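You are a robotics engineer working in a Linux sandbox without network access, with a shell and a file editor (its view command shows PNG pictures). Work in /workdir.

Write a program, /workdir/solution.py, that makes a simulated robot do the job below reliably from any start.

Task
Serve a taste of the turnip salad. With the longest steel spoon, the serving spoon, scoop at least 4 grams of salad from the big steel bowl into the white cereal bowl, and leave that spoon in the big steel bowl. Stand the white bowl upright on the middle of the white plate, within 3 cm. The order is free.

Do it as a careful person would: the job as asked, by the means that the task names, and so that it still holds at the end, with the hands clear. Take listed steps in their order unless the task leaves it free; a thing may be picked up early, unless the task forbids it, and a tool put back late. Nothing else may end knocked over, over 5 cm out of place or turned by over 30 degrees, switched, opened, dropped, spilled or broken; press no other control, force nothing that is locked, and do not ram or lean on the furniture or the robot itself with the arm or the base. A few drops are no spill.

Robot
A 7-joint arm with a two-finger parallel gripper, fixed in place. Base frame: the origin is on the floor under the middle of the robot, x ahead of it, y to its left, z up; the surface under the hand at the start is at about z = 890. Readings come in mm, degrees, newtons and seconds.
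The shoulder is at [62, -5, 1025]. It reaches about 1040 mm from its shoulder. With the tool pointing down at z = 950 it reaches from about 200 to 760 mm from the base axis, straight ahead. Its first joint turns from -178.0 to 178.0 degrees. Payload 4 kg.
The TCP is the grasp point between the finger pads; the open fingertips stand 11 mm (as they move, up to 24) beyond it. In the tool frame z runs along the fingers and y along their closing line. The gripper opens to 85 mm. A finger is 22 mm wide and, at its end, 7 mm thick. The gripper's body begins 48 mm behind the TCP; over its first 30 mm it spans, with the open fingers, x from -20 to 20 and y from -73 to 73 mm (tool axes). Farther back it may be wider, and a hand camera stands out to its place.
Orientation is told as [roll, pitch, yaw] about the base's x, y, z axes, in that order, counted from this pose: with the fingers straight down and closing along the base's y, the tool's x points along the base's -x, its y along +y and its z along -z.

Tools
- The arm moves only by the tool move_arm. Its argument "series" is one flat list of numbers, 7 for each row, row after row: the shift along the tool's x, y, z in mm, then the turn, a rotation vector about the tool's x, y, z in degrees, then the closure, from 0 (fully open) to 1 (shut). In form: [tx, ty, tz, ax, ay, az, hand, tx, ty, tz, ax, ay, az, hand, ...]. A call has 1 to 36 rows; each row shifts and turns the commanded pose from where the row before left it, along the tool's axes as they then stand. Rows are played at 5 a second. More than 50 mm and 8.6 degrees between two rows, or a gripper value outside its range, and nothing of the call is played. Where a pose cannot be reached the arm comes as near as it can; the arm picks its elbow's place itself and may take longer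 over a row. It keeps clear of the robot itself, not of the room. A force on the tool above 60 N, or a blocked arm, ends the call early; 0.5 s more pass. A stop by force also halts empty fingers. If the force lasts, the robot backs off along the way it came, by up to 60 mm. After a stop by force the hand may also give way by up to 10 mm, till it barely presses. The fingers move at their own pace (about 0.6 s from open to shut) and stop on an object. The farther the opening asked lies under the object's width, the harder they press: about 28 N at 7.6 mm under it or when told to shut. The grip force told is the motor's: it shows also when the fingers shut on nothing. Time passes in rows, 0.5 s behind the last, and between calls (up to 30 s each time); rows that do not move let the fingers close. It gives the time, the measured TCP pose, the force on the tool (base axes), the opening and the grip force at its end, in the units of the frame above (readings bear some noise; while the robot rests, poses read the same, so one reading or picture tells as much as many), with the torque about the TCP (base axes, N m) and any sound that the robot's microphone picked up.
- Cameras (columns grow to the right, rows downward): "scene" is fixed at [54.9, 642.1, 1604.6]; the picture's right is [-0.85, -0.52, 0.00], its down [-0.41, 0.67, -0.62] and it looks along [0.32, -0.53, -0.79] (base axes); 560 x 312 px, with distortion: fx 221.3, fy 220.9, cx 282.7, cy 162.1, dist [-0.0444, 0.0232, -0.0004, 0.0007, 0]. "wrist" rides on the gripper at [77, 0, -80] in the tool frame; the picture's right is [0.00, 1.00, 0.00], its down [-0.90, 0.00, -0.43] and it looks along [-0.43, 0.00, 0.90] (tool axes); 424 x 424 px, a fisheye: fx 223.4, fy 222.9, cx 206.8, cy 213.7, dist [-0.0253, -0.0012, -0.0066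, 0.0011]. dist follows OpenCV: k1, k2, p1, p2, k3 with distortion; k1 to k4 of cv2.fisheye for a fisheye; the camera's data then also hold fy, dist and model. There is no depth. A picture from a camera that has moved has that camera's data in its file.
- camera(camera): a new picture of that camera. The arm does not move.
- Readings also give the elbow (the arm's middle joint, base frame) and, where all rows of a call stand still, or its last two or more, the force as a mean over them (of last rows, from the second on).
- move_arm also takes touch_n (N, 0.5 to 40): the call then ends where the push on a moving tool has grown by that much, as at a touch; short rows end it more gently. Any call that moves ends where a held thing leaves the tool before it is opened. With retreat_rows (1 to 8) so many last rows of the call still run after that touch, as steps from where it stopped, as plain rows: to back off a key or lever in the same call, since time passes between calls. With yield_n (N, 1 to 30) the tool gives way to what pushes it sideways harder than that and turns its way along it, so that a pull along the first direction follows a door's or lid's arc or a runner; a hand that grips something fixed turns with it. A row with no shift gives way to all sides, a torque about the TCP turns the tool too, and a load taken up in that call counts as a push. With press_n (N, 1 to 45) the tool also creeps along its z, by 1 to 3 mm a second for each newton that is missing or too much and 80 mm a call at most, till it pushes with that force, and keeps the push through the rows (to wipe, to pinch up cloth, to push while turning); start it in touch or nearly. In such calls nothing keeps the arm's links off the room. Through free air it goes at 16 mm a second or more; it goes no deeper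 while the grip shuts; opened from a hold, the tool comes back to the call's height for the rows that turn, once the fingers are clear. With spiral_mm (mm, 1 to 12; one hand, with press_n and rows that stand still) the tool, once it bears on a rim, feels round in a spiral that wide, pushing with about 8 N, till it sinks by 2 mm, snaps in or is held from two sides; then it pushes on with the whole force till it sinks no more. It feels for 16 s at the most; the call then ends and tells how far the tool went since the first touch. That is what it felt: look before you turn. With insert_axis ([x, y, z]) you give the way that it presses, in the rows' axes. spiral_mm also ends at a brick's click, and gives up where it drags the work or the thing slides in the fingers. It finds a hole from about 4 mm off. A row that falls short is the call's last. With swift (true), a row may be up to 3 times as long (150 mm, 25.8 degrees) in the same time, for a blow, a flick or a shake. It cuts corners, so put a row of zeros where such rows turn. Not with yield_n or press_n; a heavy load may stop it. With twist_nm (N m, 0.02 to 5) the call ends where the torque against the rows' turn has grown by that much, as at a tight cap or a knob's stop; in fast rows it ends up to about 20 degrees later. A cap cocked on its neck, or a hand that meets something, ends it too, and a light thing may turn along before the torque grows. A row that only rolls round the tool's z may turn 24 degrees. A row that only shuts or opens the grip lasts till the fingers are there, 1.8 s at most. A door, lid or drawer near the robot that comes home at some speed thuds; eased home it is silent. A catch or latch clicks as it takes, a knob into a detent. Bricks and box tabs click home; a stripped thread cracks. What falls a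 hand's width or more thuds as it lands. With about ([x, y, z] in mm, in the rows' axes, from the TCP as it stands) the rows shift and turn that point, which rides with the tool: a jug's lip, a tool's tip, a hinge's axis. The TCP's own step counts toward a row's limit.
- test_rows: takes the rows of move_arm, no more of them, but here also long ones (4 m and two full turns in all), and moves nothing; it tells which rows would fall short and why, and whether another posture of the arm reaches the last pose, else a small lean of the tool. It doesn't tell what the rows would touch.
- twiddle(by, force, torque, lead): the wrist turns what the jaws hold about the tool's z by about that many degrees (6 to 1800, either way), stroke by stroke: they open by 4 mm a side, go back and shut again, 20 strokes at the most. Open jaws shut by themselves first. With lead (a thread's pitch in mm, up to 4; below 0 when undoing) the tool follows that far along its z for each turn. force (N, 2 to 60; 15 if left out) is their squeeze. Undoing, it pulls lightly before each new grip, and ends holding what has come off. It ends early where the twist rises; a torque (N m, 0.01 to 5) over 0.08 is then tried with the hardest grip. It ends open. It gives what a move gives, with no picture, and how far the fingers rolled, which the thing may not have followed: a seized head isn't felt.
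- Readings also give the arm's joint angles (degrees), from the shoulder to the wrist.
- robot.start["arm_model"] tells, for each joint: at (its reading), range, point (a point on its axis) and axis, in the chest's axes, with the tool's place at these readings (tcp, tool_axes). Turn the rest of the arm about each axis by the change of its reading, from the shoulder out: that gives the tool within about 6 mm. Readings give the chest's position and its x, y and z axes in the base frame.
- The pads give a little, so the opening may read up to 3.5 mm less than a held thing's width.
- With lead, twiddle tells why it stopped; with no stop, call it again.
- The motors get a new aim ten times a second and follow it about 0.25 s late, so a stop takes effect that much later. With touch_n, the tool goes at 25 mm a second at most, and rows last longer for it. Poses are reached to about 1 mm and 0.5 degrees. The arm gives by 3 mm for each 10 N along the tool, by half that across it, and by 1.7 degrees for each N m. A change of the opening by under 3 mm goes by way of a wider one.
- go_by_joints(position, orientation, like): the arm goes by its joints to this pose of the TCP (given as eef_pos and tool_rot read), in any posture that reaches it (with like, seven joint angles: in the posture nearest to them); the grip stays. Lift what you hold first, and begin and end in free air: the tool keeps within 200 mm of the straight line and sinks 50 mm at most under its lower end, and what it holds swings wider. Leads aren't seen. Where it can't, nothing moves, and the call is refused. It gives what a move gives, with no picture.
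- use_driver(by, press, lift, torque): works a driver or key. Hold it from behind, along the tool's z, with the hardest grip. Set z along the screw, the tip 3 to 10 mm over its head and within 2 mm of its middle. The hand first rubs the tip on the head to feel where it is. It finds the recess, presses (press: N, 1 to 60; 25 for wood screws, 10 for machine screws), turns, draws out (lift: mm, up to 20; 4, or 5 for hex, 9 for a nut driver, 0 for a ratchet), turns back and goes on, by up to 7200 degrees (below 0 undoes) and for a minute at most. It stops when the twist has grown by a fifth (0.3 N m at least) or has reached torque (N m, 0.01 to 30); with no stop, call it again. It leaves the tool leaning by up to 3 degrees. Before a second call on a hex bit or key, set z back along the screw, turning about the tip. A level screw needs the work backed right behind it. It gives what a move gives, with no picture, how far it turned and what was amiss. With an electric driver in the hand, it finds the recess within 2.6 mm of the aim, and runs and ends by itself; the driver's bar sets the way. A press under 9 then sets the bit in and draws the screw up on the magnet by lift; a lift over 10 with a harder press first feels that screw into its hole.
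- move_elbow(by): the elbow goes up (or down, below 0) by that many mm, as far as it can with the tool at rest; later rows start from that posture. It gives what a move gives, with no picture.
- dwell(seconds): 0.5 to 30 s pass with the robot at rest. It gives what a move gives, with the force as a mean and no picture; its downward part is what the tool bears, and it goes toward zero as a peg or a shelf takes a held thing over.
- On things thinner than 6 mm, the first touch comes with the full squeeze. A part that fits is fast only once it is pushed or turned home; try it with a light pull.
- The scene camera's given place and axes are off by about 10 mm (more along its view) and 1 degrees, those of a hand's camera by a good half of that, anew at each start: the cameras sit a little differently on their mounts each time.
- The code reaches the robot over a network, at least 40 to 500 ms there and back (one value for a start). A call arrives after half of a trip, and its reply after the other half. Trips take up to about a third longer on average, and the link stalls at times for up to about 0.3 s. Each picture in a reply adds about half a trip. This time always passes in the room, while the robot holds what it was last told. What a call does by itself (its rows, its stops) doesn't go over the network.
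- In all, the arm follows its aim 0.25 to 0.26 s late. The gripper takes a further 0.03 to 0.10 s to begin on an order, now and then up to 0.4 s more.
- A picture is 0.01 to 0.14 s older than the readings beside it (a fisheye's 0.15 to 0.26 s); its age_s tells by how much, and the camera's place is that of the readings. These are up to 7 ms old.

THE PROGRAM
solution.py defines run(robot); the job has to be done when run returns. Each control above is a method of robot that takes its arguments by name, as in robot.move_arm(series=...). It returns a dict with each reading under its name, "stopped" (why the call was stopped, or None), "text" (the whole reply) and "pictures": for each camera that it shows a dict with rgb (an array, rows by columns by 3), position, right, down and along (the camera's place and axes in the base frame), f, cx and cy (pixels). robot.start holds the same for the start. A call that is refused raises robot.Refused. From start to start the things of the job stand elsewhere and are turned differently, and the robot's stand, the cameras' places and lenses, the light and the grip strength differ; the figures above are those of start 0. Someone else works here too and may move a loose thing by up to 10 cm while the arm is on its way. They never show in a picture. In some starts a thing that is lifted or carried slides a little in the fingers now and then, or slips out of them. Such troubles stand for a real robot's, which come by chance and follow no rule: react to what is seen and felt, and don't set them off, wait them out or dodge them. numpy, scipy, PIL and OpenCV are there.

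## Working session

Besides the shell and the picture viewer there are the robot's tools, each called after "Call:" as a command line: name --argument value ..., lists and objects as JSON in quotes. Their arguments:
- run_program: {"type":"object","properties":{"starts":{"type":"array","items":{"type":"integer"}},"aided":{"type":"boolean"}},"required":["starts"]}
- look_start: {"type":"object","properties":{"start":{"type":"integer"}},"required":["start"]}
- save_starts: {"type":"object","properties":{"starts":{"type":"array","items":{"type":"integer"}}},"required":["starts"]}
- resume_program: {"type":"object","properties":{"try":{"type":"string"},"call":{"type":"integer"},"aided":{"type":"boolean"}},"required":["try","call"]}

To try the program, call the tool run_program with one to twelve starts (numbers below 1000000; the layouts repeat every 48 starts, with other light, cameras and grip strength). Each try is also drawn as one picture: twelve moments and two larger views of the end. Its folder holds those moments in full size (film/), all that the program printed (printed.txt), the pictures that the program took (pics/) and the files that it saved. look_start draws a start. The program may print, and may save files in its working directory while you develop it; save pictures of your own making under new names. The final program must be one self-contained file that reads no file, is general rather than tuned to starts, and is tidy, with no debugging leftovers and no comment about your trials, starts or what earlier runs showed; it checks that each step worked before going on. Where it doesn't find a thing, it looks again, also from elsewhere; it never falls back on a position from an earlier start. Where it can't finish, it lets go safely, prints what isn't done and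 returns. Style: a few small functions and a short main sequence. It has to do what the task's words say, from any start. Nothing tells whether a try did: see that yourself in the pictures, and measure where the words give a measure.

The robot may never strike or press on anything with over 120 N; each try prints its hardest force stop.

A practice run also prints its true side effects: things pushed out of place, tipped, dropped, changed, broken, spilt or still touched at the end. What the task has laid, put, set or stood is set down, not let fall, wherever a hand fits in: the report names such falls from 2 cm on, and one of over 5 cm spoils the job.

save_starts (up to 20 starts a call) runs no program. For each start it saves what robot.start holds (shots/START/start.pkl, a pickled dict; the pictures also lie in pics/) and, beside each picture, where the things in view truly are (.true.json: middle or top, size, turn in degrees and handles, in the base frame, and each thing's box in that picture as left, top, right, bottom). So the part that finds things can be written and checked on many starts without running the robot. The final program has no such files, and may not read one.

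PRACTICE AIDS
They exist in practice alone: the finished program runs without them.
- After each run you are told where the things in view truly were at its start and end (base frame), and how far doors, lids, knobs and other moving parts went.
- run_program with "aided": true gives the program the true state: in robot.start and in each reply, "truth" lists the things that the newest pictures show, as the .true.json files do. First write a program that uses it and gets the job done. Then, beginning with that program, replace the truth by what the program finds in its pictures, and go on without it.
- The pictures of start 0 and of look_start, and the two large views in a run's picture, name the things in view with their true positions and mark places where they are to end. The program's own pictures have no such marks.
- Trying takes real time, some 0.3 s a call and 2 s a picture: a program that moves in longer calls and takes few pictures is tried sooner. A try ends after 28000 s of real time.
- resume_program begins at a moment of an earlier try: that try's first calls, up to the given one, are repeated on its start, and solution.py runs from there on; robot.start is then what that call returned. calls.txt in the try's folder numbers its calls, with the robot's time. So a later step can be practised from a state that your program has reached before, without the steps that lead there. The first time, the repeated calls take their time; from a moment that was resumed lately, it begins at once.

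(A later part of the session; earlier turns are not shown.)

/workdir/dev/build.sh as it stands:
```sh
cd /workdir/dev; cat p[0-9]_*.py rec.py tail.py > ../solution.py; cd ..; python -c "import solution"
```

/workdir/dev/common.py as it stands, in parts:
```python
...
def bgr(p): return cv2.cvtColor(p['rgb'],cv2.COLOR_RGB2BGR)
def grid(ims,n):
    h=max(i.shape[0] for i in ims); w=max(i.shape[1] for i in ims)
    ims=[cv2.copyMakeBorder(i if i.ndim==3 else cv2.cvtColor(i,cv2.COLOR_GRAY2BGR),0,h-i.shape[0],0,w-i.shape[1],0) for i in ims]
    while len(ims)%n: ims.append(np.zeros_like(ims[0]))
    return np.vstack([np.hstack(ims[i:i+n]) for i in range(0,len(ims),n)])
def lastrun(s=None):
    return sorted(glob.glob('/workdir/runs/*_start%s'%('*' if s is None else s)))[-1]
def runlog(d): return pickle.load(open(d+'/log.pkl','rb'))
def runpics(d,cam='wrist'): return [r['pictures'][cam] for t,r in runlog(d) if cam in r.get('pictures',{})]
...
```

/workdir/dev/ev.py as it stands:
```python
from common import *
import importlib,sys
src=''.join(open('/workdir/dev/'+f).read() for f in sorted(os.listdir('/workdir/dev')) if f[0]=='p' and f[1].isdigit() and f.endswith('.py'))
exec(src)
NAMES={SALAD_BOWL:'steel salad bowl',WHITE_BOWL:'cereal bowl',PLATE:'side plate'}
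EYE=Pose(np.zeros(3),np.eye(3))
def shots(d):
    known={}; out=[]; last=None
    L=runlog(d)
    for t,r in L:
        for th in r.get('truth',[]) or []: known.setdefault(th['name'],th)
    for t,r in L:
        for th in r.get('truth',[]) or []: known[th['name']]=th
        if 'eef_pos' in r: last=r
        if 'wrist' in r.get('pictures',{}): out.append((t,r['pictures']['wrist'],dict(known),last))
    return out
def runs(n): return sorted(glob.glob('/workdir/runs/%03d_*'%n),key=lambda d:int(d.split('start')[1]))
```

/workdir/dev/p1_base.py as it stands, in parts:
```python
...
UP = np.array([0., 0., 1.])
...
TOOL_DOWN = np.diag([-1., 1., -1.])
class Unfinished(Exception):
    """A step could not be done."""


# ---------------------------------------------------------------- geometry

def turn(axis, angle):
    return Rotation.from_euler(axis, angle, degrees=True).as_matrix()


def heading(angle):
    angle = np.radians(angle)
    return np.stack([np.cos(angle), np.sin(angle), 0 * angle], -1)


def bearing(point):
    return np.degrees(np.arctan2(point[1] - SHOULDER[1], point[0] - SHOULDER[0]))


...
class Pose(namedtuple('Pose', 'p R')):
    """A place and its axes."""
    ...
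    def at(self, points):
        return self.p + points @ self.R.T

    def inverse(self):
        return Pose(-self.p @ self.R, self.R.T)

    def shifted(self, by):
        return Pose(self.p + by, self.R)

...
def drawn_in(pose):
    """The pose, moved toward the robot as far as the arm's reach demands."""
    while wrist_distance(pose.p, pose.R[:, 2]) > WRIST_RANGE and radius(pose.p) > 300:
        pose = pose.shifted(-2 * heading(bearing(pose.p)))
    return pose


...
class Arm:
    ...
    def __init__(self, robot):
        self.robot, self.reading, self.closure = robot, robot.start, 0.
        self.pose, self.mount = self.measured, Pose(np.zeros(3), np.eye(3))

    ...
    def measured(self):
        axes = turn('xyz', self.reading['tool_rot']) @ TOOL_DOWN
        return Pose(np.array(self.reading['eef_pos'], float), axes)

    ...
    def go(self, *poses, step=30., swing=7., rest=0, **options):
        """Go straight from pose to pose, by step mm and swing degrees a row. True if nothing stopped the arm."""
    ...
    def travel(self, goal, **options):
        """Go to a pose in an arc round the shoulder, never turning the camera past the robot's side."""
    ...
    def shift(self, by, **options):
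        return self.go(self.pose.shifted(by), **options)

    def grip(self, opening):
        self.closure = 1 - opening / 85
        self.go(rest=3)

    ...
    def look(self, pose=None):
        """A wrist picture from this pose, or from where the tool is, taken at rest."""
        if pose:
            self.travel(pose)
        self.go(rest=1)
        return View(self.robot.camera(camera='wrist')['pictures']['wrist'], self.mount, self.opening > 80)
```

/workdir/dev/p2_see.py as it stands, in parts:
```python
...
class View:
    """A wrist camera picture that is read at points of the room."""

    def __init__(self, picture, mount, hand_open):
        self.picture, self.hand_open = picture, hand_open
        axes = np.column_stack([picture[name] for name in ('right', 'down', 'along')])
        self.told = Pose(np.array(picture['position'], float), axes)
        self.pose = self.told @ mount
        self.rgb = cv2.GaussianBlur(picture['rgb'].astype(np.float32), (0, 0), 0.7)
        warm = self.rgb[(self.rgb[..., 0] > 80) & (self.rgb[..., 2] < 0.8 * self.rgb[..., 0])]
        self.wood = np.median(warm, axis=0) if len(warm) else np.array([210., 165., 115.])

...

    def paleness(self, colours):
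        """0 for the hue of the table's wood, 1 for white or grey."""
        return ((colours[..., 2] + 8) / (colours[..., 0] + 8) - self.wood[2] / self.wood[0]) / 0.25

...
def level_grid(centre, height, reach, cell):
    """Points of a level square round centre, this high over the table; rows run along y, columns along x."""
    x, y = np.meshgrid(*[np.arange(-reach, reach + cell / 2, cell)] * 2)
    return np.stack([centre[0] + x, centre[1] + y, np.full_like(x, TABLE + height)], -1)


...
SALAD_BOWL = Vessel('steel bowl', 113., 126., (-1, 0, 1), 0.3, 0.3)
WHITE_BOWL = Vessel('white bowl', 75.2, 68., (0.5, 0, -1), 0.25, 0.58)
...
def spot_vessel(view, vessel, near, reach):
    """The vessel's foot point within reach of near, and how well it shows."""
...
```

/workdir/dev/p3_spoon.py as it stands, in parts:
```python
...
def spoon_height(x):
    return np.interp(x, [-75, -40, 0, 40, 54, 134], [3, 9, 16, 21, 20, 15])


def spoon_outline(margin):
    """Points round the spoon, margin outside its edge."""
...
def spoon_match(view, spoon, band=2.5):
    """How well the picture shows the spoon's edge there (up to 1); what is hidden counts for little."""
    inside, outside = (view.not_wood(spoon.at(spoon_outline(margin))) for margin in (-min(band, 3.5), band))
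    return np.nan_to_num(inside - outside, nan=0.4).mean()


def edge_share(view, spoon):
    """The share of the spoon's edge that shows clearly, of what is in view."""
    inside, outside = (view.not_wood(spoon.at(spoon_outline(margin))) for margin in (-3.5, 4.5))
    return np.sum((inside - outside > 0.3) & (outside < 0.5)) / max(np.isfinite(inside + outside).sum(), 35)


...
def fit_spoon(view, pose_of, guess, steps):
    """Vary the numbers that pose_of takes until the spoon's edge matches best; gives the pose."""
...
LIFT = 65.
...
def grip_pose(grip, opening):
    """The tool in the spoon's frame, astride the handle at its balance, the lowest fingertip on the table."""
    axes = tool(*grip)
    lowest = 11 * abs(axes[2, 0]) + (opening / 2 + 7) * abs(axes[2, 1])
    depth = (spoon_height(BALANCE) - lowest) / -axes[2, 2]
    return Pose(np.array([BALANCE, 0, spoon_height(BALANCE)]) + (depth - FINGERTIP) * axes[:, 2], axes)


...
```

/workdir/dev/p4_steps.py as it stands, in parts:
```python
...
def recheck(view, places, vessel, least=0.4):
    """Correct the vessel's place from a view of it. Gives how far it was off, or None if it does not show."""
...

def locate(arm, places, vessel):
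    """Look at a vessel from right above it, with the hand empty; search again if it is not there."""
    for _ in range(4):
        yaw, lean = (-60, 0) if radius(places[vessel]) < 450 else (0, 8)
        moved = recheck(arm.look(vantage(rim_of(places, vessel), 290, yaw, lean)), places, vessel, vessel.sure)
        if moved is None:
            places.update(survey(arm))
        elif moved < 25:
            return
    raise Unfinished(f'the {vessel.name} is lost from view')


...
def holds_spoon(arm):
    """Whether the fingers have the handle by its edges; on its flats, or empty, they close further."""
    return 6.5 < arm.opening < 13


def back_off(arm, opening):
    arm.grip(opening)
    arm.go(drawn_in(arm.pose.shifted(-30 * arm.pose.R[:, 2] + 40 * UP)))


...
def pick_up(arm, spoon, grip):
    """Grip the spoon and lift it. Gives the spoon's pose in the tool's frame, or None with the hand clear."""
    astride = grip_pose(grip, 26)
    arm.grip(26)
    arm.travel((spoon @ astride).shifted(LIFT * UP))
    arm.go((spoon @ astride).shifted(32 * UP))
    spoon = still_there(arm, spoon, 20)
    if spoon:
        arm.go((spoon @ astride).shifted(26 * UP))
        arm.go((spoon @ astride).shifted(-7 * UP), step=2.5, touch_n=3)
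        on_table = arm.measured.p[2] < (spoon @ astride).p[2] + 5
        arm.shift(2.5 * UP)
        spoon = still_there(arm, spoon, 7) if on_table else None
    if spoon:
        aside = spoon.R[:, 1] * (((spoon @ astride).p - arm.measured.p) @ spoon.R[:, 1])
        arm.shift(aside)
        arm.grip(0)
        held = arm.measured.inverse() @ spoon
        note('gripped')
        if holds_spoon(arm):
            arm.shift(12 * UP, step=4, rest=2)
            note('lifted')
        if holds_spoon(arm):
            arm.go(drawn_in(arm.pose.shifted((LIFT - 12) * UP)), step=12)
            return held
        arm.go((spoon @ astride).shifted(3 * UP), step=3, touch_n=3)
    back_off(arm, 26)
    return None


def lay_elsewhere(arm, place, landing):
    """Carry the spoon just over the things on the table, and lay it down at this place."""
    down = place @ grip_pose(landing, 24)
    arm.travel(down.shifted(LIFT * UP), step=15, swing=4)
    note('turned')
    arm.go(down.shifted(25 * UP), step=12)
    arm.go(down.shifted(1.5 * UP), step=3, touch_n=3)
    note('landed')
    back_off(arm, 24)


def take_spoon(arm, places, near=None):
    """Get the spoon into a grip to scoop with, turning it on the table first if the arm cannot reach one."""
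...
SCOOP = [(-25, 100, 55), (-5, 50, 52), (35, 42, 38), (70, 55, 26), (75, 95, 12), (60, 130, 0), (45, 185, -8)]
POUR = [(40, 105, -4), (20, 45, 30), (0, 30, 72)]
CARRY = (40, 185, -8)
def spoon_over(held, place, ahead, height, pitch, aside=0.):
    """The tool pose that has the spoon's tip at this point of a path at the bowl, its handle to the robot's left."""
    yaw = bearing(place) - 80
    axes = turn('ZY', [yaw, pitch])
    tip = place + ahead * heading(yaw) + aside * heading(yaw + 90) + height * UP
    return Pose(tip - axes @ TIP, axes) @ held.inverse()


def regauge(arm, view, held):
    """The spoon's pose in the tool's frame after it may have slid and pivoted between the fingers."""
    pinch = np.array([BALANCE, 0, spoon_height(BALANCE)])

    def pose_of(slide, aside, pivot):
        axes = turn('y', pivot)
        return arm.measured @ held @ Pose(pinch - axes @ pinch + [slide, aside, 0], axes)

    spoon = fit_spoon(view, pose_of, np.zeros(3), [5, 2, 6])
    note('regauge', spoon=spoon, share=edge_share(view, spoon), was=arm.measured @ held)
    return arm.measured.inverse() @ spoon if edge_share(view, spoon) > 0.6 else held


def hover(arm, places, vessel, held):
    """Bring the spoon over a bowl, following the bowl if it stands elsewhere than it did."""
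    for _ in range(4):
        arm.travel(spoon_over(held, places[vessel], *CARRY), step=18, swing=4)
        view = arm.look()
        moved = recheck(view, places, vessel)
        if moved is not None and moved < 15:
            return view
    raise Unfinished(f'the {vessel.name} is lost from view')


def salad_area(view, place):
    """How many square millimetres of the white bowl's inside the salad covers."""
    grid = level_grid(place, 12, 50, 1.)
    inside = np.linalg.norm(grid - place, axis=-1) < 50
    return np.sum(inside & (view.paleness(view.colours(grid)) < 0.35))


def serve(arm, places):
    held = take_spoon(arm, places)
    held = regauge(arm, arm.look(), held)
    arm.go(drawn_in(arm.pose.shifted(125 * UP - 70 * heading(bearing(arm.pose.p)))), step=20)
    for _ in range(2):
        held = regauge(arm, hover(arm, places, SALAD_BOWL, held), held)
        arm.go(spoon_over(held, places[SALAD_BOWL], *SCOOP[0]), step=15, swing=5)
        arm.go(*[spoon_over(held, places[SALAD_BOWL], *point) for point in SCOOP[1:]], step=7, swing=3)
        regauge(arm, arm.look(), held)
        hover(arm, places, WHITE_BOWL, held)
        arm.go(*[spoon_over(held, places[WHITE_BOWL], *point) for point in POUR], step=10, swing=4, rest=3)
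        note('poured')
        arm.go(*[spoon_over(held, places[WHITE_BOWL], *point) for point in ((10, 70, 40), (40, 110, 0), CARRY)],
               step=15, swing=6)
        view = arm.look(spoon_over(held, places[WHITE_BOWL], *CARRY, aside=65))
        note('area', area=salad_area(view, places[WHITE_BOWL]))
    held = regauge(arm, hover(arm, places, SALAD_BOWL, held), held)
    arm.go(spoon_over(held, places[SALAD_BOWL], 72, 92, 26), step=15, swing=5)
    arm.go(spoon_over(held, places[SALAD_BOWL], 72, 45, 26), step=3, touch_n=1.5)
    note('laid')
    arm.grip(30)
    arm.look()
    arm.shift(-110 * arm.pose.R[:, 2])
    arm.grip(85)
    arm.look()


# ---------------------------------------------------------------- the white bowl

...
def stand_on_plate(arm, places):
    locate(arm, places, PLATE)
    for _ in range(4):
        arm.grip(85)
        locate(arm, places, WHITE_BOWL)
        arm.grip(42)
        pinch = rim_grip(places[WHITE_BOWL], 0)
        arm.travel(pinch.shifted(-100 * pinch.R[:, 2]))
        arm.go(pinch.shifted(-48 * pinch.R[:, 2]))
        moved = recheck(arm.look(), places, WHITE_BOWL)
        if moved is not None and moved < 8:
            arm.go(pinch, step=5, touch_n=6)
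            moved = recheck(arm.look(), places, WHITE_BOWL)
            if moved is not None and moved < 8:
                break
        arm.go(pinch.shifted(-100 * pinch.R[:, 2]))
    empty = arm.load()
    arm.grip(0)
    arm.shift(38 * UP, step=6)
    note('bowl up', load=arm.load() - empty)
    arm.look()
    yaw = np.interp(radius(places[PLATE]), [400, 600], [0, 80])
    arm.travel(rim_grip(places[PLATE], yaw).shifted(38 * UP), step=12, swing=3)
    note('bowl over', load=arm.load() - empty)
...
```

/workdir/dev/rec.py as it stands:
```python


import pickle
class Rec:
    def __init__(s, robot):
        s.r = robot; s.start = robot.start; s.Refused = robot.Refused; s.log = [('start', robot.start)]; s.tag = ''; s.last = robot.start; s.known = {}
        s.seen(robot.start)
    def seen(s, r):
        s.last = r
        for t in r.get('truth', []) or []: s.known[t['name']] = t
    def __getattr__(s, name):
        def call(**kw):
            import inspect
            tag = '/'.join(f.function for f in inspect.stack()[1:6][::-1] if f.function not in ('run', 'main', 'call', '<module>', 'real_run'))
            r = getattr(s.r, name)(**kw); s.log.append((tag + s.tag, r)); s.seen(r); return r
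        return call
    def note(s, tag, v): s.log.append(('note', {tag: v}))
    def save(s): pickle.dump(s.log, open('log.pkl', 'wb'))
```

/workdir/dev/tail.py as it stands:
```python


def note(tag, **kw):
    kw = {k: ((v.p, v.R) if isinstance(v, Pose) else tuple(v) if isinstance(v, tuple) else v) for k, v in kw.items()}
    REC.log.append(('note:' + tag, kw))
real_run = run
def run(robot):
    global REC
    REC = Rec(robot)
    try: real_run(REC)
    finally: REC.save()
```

```bash
cd /workdir/dev; ls ../runs/011_start1 ../runs/011_start1/film; python - <<'E'
from ev import *
L=runlog('/workdir/runs/011_start1')
for t,r in L:
    if 'time_s' in r and (72<r['time_s']<80 or 242<r['time_s']<250): print(r['time_s'],t[-30:],r['eef_pos'],r['opening'],r['gripper_force'],r['force'],r['moment'],r.get('stopped'),r.get('sound'))
print(L[0][1].keys())
for t,r in L:
    if 'time_s' in r and (248<r['time_s']<250): print(r['text'])
P=runpics('/workdir/runs/011_start1')
cv2.imwrite('out/a.png',grid([bgr(P[i]) for i in (11,12,29,30,31,32,34,45)],4))
E
```

```text
../runs/011_start1:
calls.txt
film
film.png
log.pkl
pics
printed.txt
solution.py

../runs/011_start1/film:
00_0s.png
01_25s.png
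02_48s.png
03_77s.png
04_104s.png
05_131s.png
06_159s.png
07_199s.png
08_249s.png
09_324s.png
10_383s.png
11_478s.png
73.0 ve/take_spoon/pick_up/shift/go [648.7, 546.7, 918.5] 26.6 0.1 [-0.1, 0.0, 0.1] [-0.01, 0.0, -0.02] None None
74.6 rve/take_spoon/pick_up/grip/go [649.0, 546.6, 918.1] 9.9 34.6 [-0.2, 0.3, 0.9] [0.11, -0.02, 0.02] None None
76.5 ve/take_spoon/pick_up/shift/go [648.6, 547.6, 930.4] 8.7 34.8 [-0.9, 0.4, -0.9] [0.04, 0.01, -0.02] None None
78.3 serve/take_spoon/pick_up/go [648.2, 546.4, 982.6] 0.1 27.9 [-0.2, 0.5, -0.4] [0.05, -0.03, 0.02] None None
79.3 _spoon/lay_elsewhere/travel/go [648.2, 546.3, 982.5] 0.1 27.7 [-0.5, -0.7, 0.2] [0.02, -0.01, 0.02] stopped in row 1: the held thing left the tool; the commanded pose is now the measured one None
243.2 ve/take_spoon/pick_up/shift/go [644.0, 541.7, 918.9] 25.5 0.0 [-0.5, -0.3, 0.0] [0.0, -0.04, 0.0] None None
244.9 rve/take_spoon/pick_up/grip/go [644.0, 541.7, 918.9] 9.2 34.8 [0.7, 0.4, -0.2] [0.04, -0.03, 0.02] None None
246.9 ve/take_spoon/pick_up/shift/go [643.8, 541.7, 929.9] 9.2 34.4 [0.8, -0.1, -0.1] [-0.04, -0.01, 0.03] None None
249.1 serve/take_spoon/pick_up/go [644.4, 542.3, 984.0] 0.1 28.0 [0.4, -0.2, -0.6] [0.02, 0.02, 0.0] stopped in row 5: the held thing left the tool; the commanded pose is now the measured one None
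dict_keys(['stopped', 'text', 'time_s', 'eef_pos', 'tool_rot', 'force', 'moment', 'opening', 'gripper_force', 'joint angles', 'elbow', 'chest position', 'chest axes', 'truth', 'pictures', 'arm_model'])
time_s: 249.1
eef_pos: [644.4, 542.3, 984.0]
tool_rot: [0.6, 35.1, -94.1]
force: [0.4, -0.2, -0.6]
moment: [0.02, 0.02, 0.0]
opening: 0.1
gripper_force: 28.0
joint angles: [29.7, 59.8, -12.2, 31.1, -17.5, 67.5, 55.5]
elbow: [377.8, 174.0, 1236.6]
joints allow a turn about the tool's z of: [240.0, -130.0]
chest position: [0.1, 0.1, 1024.9]
chest axes: [[1.0, 0.0, 0.0], [0.0, 1.0, 0.0], [0.0, 0.0, 1.0]]
stopped in row 5: the held thing left the tool; the commanded pose is now the measured one
```

View /workdir/dev/out/a.png

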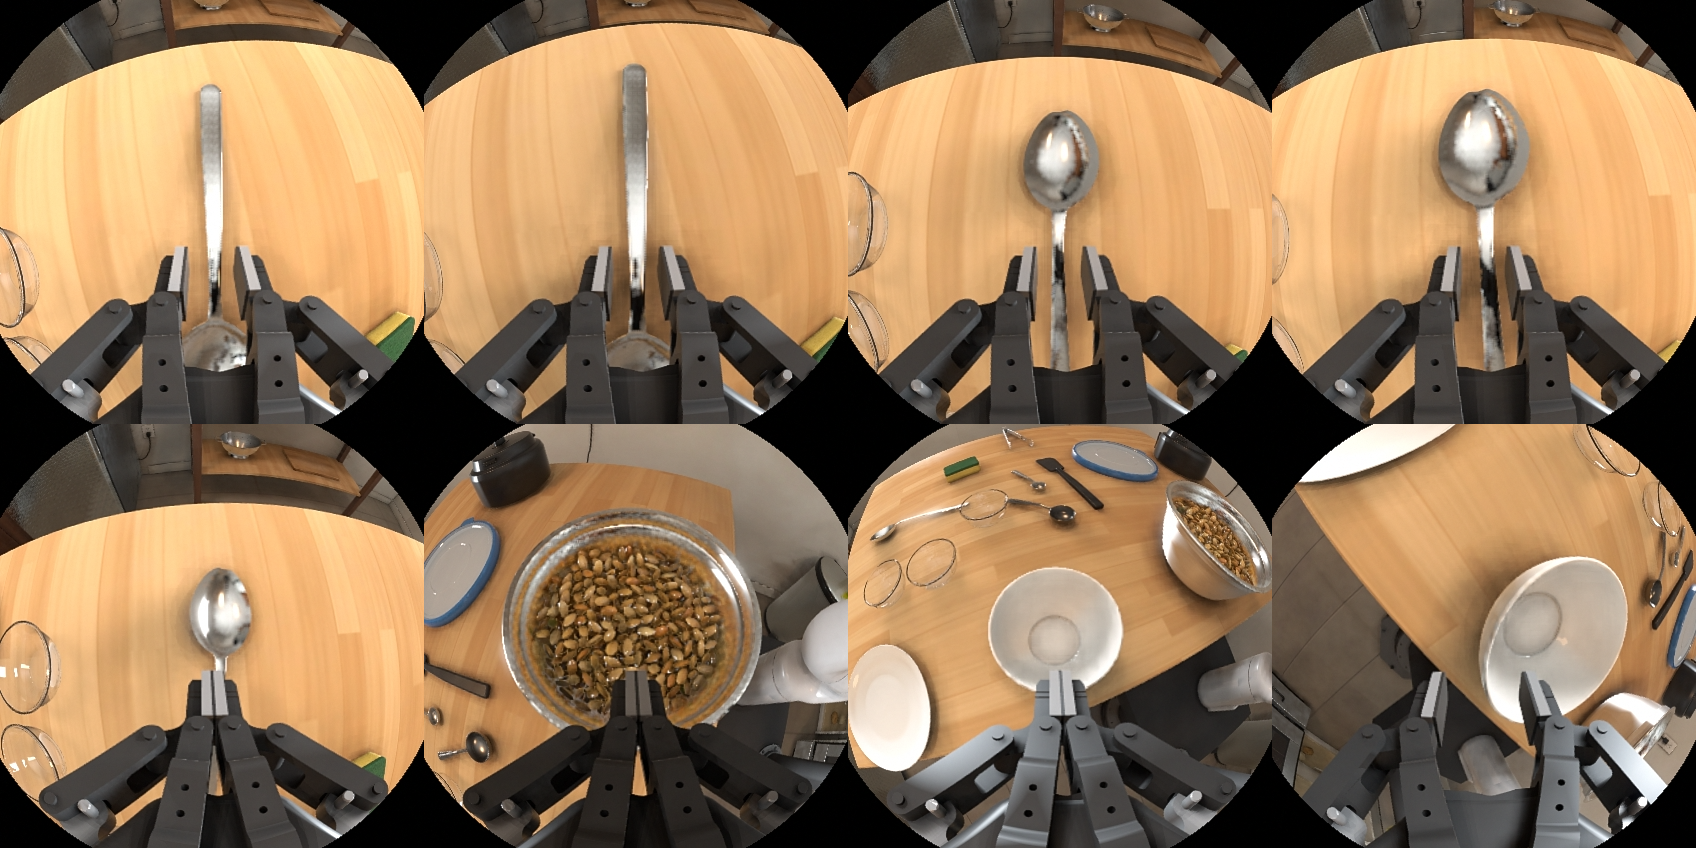

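```bash
cd /workdir/dev; ls ../runs | tr '\n' ' '; cat > slip.py <<'E'
from ev import *
import sys
def track(d,name='serving spoon'):
    prev=None; out=[]
    for t,r in runlog(d):
        if 'eef_pos' not in r or t.startswith('note'): continue
        s=[x for x in r.get('truth',[]) or [] if x['name']==name]
        if not s or r['gripper_force']<10 or r['opening']<1: prev=None; continue
        s=s[0]; T=Pose(np.array(r['eef_pos']),turn('xyz',r['tool_rot'])@TOOL_DOWN).inverse()
        c=T.at(np.array(s['centre'])); h=T.at(np.array(s['handles'][0])) if s.get('handles') else c
        if prev is None or np.linalg.norm(c-prev[0])>2.5 or np.linalg.norm(h-prev[1])>2.5 or abs(r['opening']-prev[2])>.7:
            print('  %s %.0fs %s z%.0f op%.1f c%s h%s tilt%s'%('*' if prev is None else ' ',r['time_s'],t[-28:],r['eef_pos'][2]-890,r['opening'],np.round(c).astype(int).tolist(),np.round(h).astype(int).tolist(),s['tilt']))
            prev=(c,h,r['opening'])
if __name__=='__main__':
    for d in sys.argv[1:]:
        print(d); track('/workdir/runs/'+d)
E
python slip.py $(ls ../runs | grep -E '^00[5-9]_start(1|2|25|37|11)$') 2>&1 | cut -c1-130 | head -90
```

```text
004_start23 005_start23 006_start34 007_start28 008_start23 009_start1 009_start11 009_start13 009_start17 009_start18 009_start2 009_start25 009_start29 009_start37 009_start4 009_start40 009_start7 010_start48 010_start49 010_start50 010_start51 010_start52 010_start53 010_start54 010_start55 010_start56 010_start57 010_start58 010_start59 011_start1 011_start55 011_start57 009_start1
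  * 25s grip z28 op11.4 c[-8, 1, 15] h[25, 1, 30] tilt12
    39s wave z103 op2.8 c[-8, 5, 16] h[28, 0, 26] tilt92
    43s set z33 op2.8 c[-6, 5, 12] h[26, 0, 30] tilt90
  * 60s grip z57 op10.6 c[333, 303, 152] h[359, 278, 144] tilt17
    62s wave z73 op10.6 c[332, 299, 168] h[358, 273, 160] tilt17
    64s wave z92 op10.6 c[333, 292, 187] h[359, 266, 178] tilt17
    67s wave z94 op10.6 c[332, 340, 204] h[358, 314, 195] tilt17
    70s wave z94 op10.6 c[331, 291, 190] h[357, 266, 181] tilt17
    73s wave z93 op10.6 c[332, 340, 205] h[358, 315, 196] tilt17
    76s wave z93 op10.6 c[333, 292, 188] h[358, 267, 180] tilt17
    78s set z60 op10.6 c[332, 302, 159] h[357, 277, 150] tilt17
009_start11
  * 23s grip z28 op11.0 c[-7, 1, 15] h[26, 0, 34] tilt17
009_start2
  * 22s grip z27 op11.1 c[-6, 0, 15] h[21, 0, 40] tilt0
    25s wave z102 op11.1 c[-7, 0, 17] h[24, 0, 39] tilt5
    31s wave z172 op11.1 c[-7, -1, 19] h[26, 0, 36] tilt13
    40s set z28 op11.1 c[-6, 0, 17] h[22, 0, 40] tilt1
  * 61s grip z58 op11.9 c[455, 116, 89] h[476, 145, 100] tilt0
    64s wave z73 op11.9 c[456, 109, 104] h[477, 138, 116] tilt0
    66s wave z93 op11.9 c[456, 102, 122] h[478, 131, 134] tilt0
    68s wave z92 op11.9 c[456, 152, 138] h[478, 181, 149] tilt0
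    71s wave z93 op11.9 c[455, 104, 123] h[477, 133, 134] tilt0
    74s wave z92 op11.9 c[456, 151, 138] h[478, 180, 149] tilt0
    76s wave z92 op11.9 c[455, 105, 122] h[477, 134, 133] tilt0
    79s set z61 op11.3 c[456, 114, 93] h[477, 143, 104] tilt0
009_start25
  * 18s grip z26 op11.0 c[-6, 0, 15] h[20, 1, 41] tilt2
    33s wave z100 op11.0 c[-8, 0, 20] h[27, 0, 34] tilt23
    35s wave z51 op11.0 c[-8, 0, 18] h[25, 0, 38] tilt12
    37s set z27 op11.0 c[-6, 0, 16] h[20, 0, 42] tilt1
  * 53s grip z56 op11.6 c[505, 284, 146] h[533, 307, 156] tilt3
    55s wave z72 op11.6 c[505, 280, 160] h[533, 303, 169] tilt3
    57s wave z91 op11.6 c[504, 274, 179] h[532, 298, 188] tilt3
    59s wave z92 op11.6 c[504, 320, 199] h[532, 343, 209] tilt3
    62s wave z93 op11.6 c[503, 273, 182] h[531, 297, 192] tilt3
    64s wave z92 op11.6 c[504, 321, 198] h[532, 344, 207] tilt3
    67s wave z92 op11.6 c[504, 274, 182] h[531, 297, 191] tilt3
    70s set z56 op11.6 c[505, 285, 148] h[533, 309, 157] tilt3
009_start37
  * 21s grip z26 op10.4 c[-7, 0, 15] h[16, 0, 44] tilt0
    30s wave z170 op10.4 c[-7, 0, 17] h[19, 0, 43] tilt6
    33s wave z170 op10.4 c[-8, 0, 18] h[21, 0, 42] tilt12
    39s set z26 op10.4 c[-6, 0, 17] h[17, 0, 46] tilt0
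  * 55s grip z58 op12.0 c[518, 211, 120] h[551, 194, 116] tilt0
    57s wave z74 op12.0 c[518, 203, 137] h[551, 186, 132] tilt0
    59s wave z94 op12.0 c[518, 199, 156] h[551, 181, 151] tilt0
    62s wave z93 op12.0 c[518, 245, 172] h[551, 228, 167] tilt0
    64s wave z93 op11.6 c[517, 198, 156] h[550, 181, 151] tilt0
    67s wave z94 op11.6 c[518, 246, 173] h[551, 229, 168] tilt0
    69s wave z93 op11.6 c[518, 198, 155] h[551, 181, 150] tilt0
    72s set z61 op11.6 c[518, 208, 125] h[551, 191, 120] tilt0
```

```bash
cd /workdir/dev; cat t7.py; python lg.py 55 | cut -c1-170 | tail -8; python lg.py 57 | cut -c1-170 | tail -8; python - <<'E'
from ev import *
cv2.imwrite('out/a.png',grid([bgr(p) for s in (55,57) for p in runpics(lastrun(s))[-5:-2]],3))
E
```

```text
from ev import *
import time
for s in range(48):
    d,t=load(s); K={th['name']:th for c in t for th in t[c]}
    ref=next((n for n in ('black spatula','measuring tablespoon','measuring teaspoon') if n in K),None)
    if not ref: print(s,'?'); continue
    r0={'black spatula':(678,108,6),'measuring tablespoon':(582,213,38),'measuring teaspoon':(709,198,15)}[ref]
    F=lying(*K[ref]['centre'][:2],K[ref]['yaw'])@lying(*r0).inverse()
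    if 'serving spoon' not in K: print(s,'-'); continue
    sp=lying(*K['serving spoon']['centre'][:2],K['serving spoon']['yaw']); line='%2d'%s; t0=time.time()
    for k in range(4):
        c=grip_costs(sp.p[None],np.array([yaw_of(sp)]))[0]; g=GRIPS[c.argmin()]
        line+=' (r%.0f y%.0f)'%(radius(sp.p),wrapped(yaw_of(sp)-bearing(sp.p)))
        if can_scoop(g): line+=' SCOOP %d %d'%g[1:]; break
        grid_=level_grid(sp.p,25,400,2.); q=F.inverse().at(grid_); x,y=q[...,0],q[...,1]
        taken=(y>700)|(abs(x-860)<40)&(abs(y-340)<55)|(y<240)|(x>1130)
        for c0 in ((503,420),(514,523),(599,311)): taken|=np.hypot(x-c0[0],y-c0[1])<46
        taken|=radius(np.moveaxis(grid_,-1,0))<560
        try: g,sp,l=plan_turn(sp,grid_,2*ndimage.distance_transform_edt(~taken))
        except Unfinished: line+=' NONE'; break
        line+=' %d/%d/%d>%d'%(*g,l.roll)
    if k: print(line,round(time.time()-t0,1))
133s p22 still spoon=(633 418 890|-49 0 0) off=1.16 share=0.76 op 25.8  true [631, 420, 901] y-49 t3
135s p22 gripped  op 9.1 
137s p22 lifted  op 9.1 
140s p23 regauge spoon=(629 421 953|-49 -4 0) share=0.92 was=(633 417 954|-49 0 0) op 9.1  true [632, 420, 965] y-50 t1
150s p24 recheck vessel=steel bowl place=[361, 25, 890] score=0.27 op 9.1  true [368, 28]
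152s p25 recheck vessel=steel bowl place=[361, 25, 890] score=0.27 op 9.1  true [368, 28]
154s p26 recheck vessel=steel bowl place=[361, 25, 890] score=0.27 op 9.1  true [368, 28]
156s p27 recheck vessel=steel bowl place=[362, 25, 890] score=0.27 op 9.1  true [368, 28]
59s p12 still spoon=(685 462 890|102 0 0) off=1.83 share=0.95 op 25.6  true [685, 458, 901] y100 t0
62s p12 gripped  op 9.0 
64s p12 lifted  op 9.0 
66s p13 regauge spoon=(677 452 955|102 -2 0) share=1.00 was=(677 455 955|102 0 0) op 9.0  true [678, 452, 966] y102 t2
86s p14 recheck vessel=steel bowl place=[376, 25, 890] score=0.20 op 9.0  true [368, 28]
87s p15 recheck vessel=steel bowl place=[375, 13, 890] score=0.20 op 9.0  true [368, 28]
89s p16 recheck vessel=steel bowl place=[376, 25, 890] score=0.20 op 9.0  true [368, 28]
91s p17 recheck vessel=steel bowl place=[376, 25, 890] score=0.20 op 9.0  true [368, 28]
```

View /workdir/dev/out/a.png

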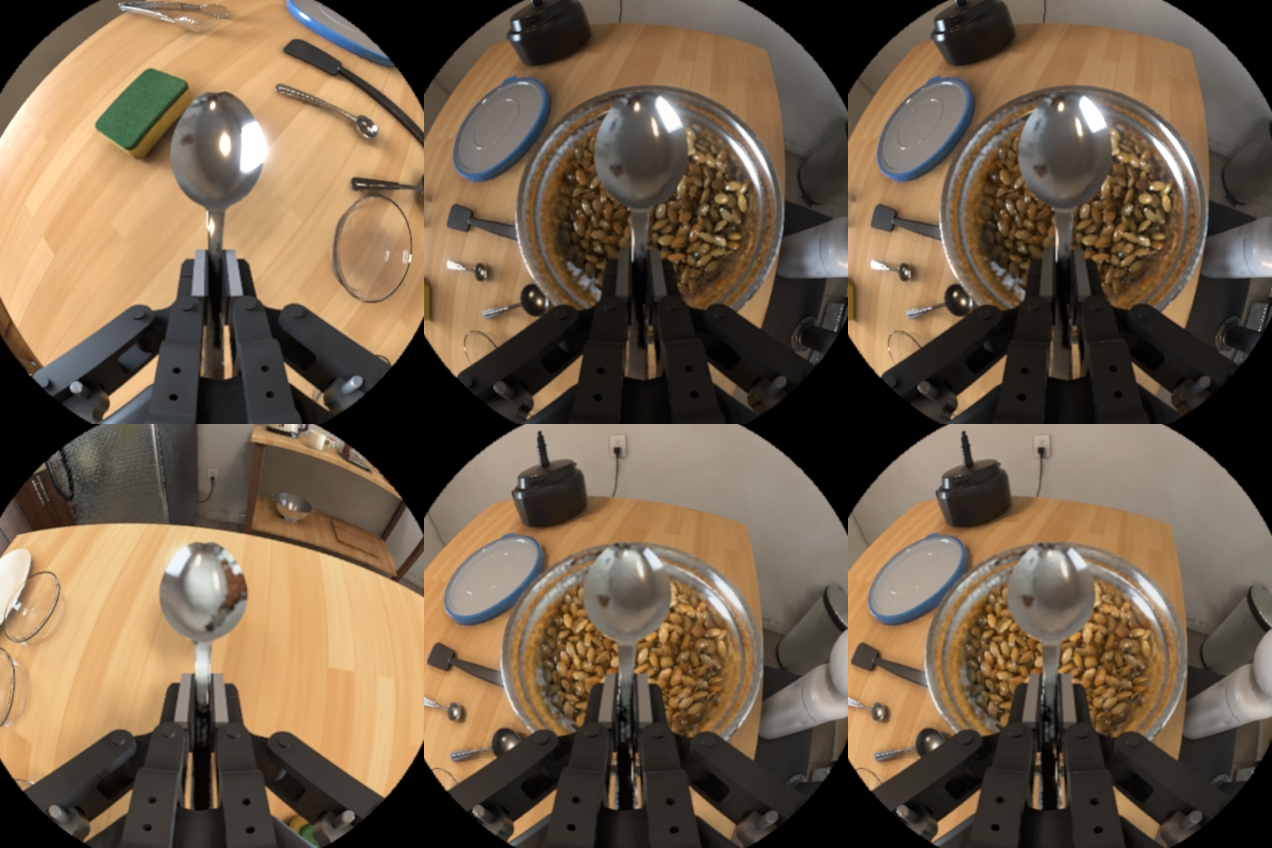

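```bash
cd /workdir/dev; sed -i 's/BALANCE/PINCH/g' p3_spoon.py p4_steps.py; for s in -10 -25; do sed -i "s/^PINCH = .*/PINCH = $s./" p3_spoon.py; echo PINCH $s; python t7.py | grep -v -- '-$' | awk '{n=gsub(/\(r/,"(r"); if (n>2 || /NONE/) print}' | cut -c1-150; done; python t7.py | awk '{print $1,$4}' | tr '\n' ';'
```

```text
PINCH -10
 1 (r823 y-146) 180/35/0>-6 (r759 y-111) 0/10/24>24 (r803 y-33) SCOOP 35 0 0.9
 6 (r833 y-118) 180/55/-12>-12 (r758 y-111) 0/10/24>24 (r801 y-33) SCOOP 35 0 0.7
PINCH -25
 1 (r823 y-146) 180/40/0>0 (r737 y-111) 0/5/18>24 (r803 y-41) SCOOP 35 0 1.0
 6 (r833 y-118) 180/55/-12>-12 (r758 y-111) 0/10/24>24 (r813 y-32) SCOOP 35 0 0.8
1 180/40/0>0;2 180/35/6>24;3 ;4 ;5 180/25/0>18;6 180/55/-12>-12;7 180/30/-18>-18;8 0/0/27>24;10 180/35/9>24;11 ;12 ;13 ;15 ;16 ;19 ;20 ;21 180/30/15>24;23 ;24 180/40/0>24;25 ;26 180/30/0>15;27 ;28 ;29 ;30 ;31 180/35/0>-21;32 ;33 ;36 180/25/6>24;37 180/45/-12>-21;38 ;40 180/40/-30>-24;41 180/15/-27>-24;42 180/35/0>3;44 180/35/0>24;45 180/30/21>24;46 180/45/-6>-24;47 180/30/-12>-18;
```

```bash
cd /workdir/dev; python - <<'E'
import re
s=open('p2_see.py').read()
a=s.index('    def __init__(self, picture, mount, hand_open):'); b=s.index('    def paleness')
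s=s[:a]+'''    def __init__(self, picture, mount, opening):
        self.picture = picture
        axes = np.column_stack([picture[name] for name in ('right', 'down', 'along')])
        self.told = Pose(np.array(picture['position'], float), axes)
        self.pose = self.told @ mount
        self.rgb = cv2.GaussianBlur(picture['rgb'].astype(np.float32), (0, 0), 0.7)
        warm = self.rgb[(self.rgb[..., 0] > 80) & (self.rgb[..., 2] < 0.8 * self.rgb[..., 0])]
        self.wood = np.median(warm, axis=0) if len(warm) else np.array([210., 165., 115.])
        rows, columns = np.indices(self.rgb.shape[:2])
        aside, below = np.abs(columns - picture['cx']), rows - picture['cy']
        hand = (below > 18 + 0.6 * np.maximum(aside - 50 - opening, 0)) & ~((opening > 80) & (aside < 55) & (below < 125))
        self.rgb[hand | (np.hypot(aside, below) > picture['f'])] = np.nan

    def pixels(self, points):
        """The columns and rows at which these points show in the fisheye."""
        lens = self.picture
        x, y, z = np.moveaxis(self.pose.inverse().at(points), -1, 0)
        off_axis = np.hypot(x, y) + 1e-9
        angle = np.minimum(np.arctan2(off_axis, z), 1.3)
        scale = angle * np.polyval([*lens['dist'][::-1], 1], angle ** 2) / off_axis
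        return np.array([lens['cx'] + lens['f'] * x * scale, lens['cy'] + lens['fy'] * y * scale])

    def colours(self, points):
        """The colours at these points; NaN outside the picture and behind the hand."""
        where = self.pixels(points)[::-1]
        return np.stack([ndimage.map_coordinates(self.rgb[..., c], where, order=1, cval=np.nan) for c in range(3)], -1)

    def hide(self, points):
        """Blank out what lies behind the thing with this outline."""
        cv2.fillConvexPoly(self.rgb, cv2.convexHull(self.pixels(points).T.astype(np.int32)), [np.nan] * 3)

'''+s[b:]
open('p2_see.py','w').write(s)
s=open('p1_base.py').read()
s=s.replace("self.mount, self.opening > 80)","self.mount, self.opening)")
open('p1_base.py','w').write(s)
E
python - <<'E'
from ev import *
S=shots(lastrun(1)); ims=[]
for i in (3,11,45,32):
    t,p,k,l=S[i]; v=View(p,EYE,l['opening']); im=bgr(p); m=np.isnan(v.rgb[...,0]); im[m]=im[m]//2+np.array([0,0,100],np.uint8); ims.append(im)
cv2.imwrite('out/a.png',grid(ims,4))
E
```

```text
(no output)
```

View /workdir/dev/out/a.png

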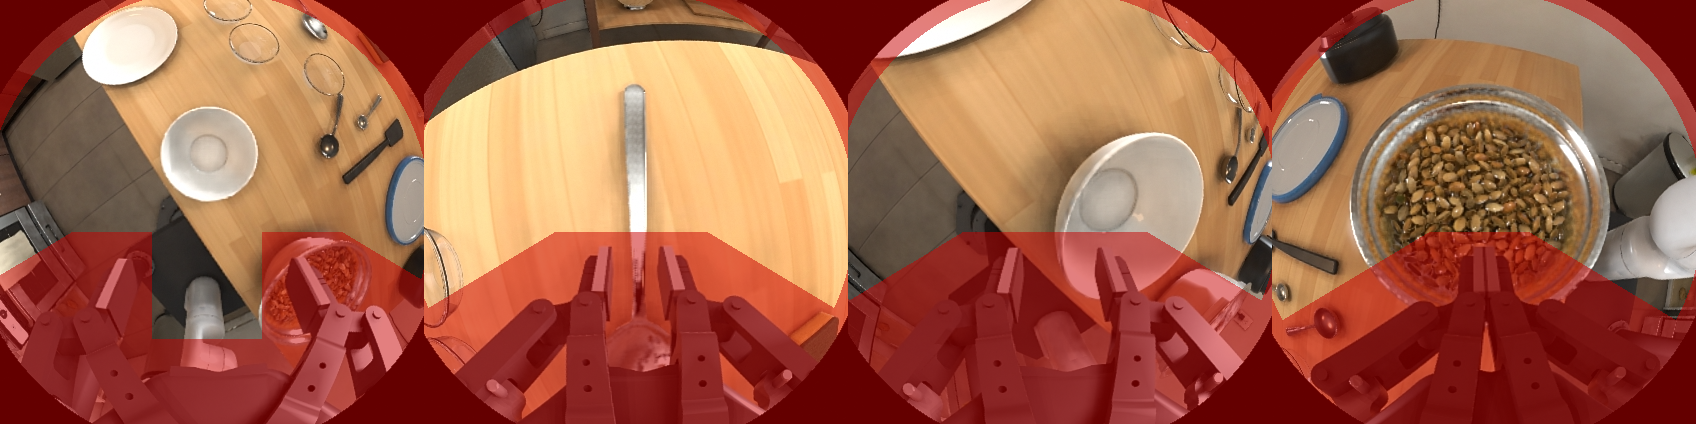

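```bash
cd /workdir/dev; python - <<'E'
s=open('p4_steps.py').read()
a=s.index('def regauge('); b=s.index('# ---------------------------------------------------------------- the white bowl')
s=s[:a]+'''def regauge(arm, view, held):
    """The spoon's pose in the tool's frame after it may have slid and pivoted between the fingers."""
    if not holds_spoon(arm):
        raise Slipped
    pinch = np.array([PINCH, 0, spoon_height(PINCH)])

    def pose_of(slide, aside, pivot):
        axes = turn('y', pivot)
        return arm.measured @ held @ Pose(pinch - axes @ pinch + [slide, aside, 0], axes)

    pivot = max(range(-20, 31, 2), key=lambda pivot: spoon_match(view, pose_of(0, 0, pivot), 4))
    spoon = fit_spoon(view, pose_of, np.array([0., 0., pivot]), [4, 2, 3])
    note('regauge', spoon=spoon, share=edge_share(view, spoon), was=arm.measured @ held)
    return arm.measured.inverse() @ spoon if edge_share(view, spoon) > 0.6 else held


def look_past_spoon(arm, places, vessel, held, aside):
    arm.travel(spoon_over(held, places[vessel], *CARRY, aside), step=18, swing=4)
    view = arm.look()
    if aside:
        held = regauge(arm, view, held)
    view.hide((arm.measured @ held).at(spoon_outline(4)))
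    return view, held


def hover(arm, places, vessel, held):
    """Bring the spoon over a bowl, following the bowl if it stands elsewhere than it did."""
    for _ in range(4):
        view, held = look_past_spoon(arm, places, vessel, held, 140)
        recheck(view, places, vessel, 0.2)
        view, held = look_past_spoon(arm, places, vessel, held, 0)
        if stands_there(view, places, vessel, 18):
            return held
    raise Unfinished(f'the {vessel.name} is lost from view')


def salad_area(view, place):
    """How many square millimetres of the white bowl's inside the salad covers."""
    grid = level_grid(place, 12, 50, 1.)
    inside = np.linalg.norm(grid - place, axis=-1) < 50
    return np.sum(inside & (view.paleness(view.colours(grid)) < 0.35))


def serve(arm, places):
    held = regauge_first(arm, take_spoon(arm, places))
    arm.go(drawn_in(arm.pose.shifted(125 * UP - 70 * heading(bearing(arm.pose.p)))), step=20)
    for _ in range(2):
        held = hover(arm, places, SALAD_BOWL, held)
        arm.go(spoon_over(held, places[SALAD_BOWL], *SCOOP[0]), step=15, swing=5)
        arm.go(*[spoon_over(held, places[SALAD_BOWL], *point) for point in SCOOP[1:]], step=7, swing=3)
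        regauge(arm, arm.look(), held)
        arm.travel(spoon_over(held, places[WHITE_BOWL], *CARRY), step=18, swing=4)
        view = arm.look()
        regauge(arm, view, held)
        view.hide((arm.measured @ held).at(spoon_outline(4)))
        stands_there(view, places, WHITE_BOWL, 18)
        arm.go(*[spoon_over(held, places[WHITE_BOWL], *point) for point in POUR], step=10, swing=4, rest=3)
        note('poured')
        arm.go(*[spoon_over(held, places[WHITE_BOWL], *point) for point in ((10, 70, 40), (40, 110, 0), CARRY)],
               step=15, swing=6)
        view, held = look_past_spoon(arm, places, WHITE_BOWL, held, 90)
        note('area', area=salad_area(view, places[WHITE_BOWL]))
    held = hover(arm, places, SALAD_BOWL, held)
    arm.go(spoon_over(held, places[SALAD_BOWL], 72, 92, 26), step=15, swing=5)
    arm.go(spoon_over(held, places[SALAD_BOWL], 72, 45, 26), step=3, touch_n=1.5)
    note('laid')
    arm.grip(30)
    arm.look()
    arm.shift(-110 * arm.pose.R[:, 2])
    arm.grip(85)
    arm.look()


def regauge_first(arm, held):
    return regauge(arm, arm.look(), held)


'''+s[b:]
s=s.replace('''def locate(arm, places, vessel):''','''def stands_there(view, places, vessel, within):
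    """Whether a view that shows but a part of the vessel has it within this much of its place."""
    place, score = spot_vessel(view, vessel, places[vessel], 120)
    note('stands', vessel=vessel.name, place=place, score=score)
    return score > 0.12 and np.linalg.norm(place - places[vessel]) < within


def locate(arm, places, vessel):''')
s=s.replace('''        moved = recheck(arm.look(), places, WHITE_BOWL)
        if moved is not None and moved < 8:
            arm.go(pinch, step=5, touch_n=6)
            moved = recheck(arm.look(), places, WHITE_BOWL)
            if moved is not None and moved < 8:
                break
''','''        if stands_there(arm.look(), places, WHITE_BOWL, 8):
            arm.go(pinch, step=5, touch_n=6)
            if stands_there(arm.look(), places, WHITE_BOWL, 8):
                break
''')
s=s.replace('''            arm.go(drawn_in(arm.pose.shifted((LIFT - 12) * UP)), step=12)
            return held
''','''            arm.go(drawn_in(arm.pose.shifted((LIFT - 12) * UP)), step=12)
            note('up')
        if holds_spoon(arm):
            return held
''')
s=s.replace('''    serve(arm, places)
    stand_on_plate(arm, places)''','''    try:
        serve(arm, places)
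    except Slipped:
        print('slipped', arm.reading['time_s'], arm.opening)
        return
    stand_on_plate(arm, places)''')
open('p4_steps.py','w').write(s)
s=open('p1_base.py').read()
s=s.replace('''    """A step could not be done."""
''','''    """A step could not be done."""


class Slipped(Exception):
    """The spoon has left the fingers, or has rolled over between them."""
''')
open('p1_base.py','w').write(s)
s=open('p4_steps.py').read()
s=s.replace("return 6.5 < arm.opening < 13","return 7 < arm.opening < 16")
s=s.replace("grip_pose(grip, 26)","grip_pose(grip, 28)").replace("arm.grip(26)","arm.grip(28)").replace("back_off(arm, 26)","back_off(arm, 28)").replace("grip_pose(landing, 24)","grip_pose(landing, 26)").replace("back_off(arm, 24)","back_off(arm, 26)")
open('p4_steps.py','w').write(s)
E
sh build.sh
```

```text
(no output)
```

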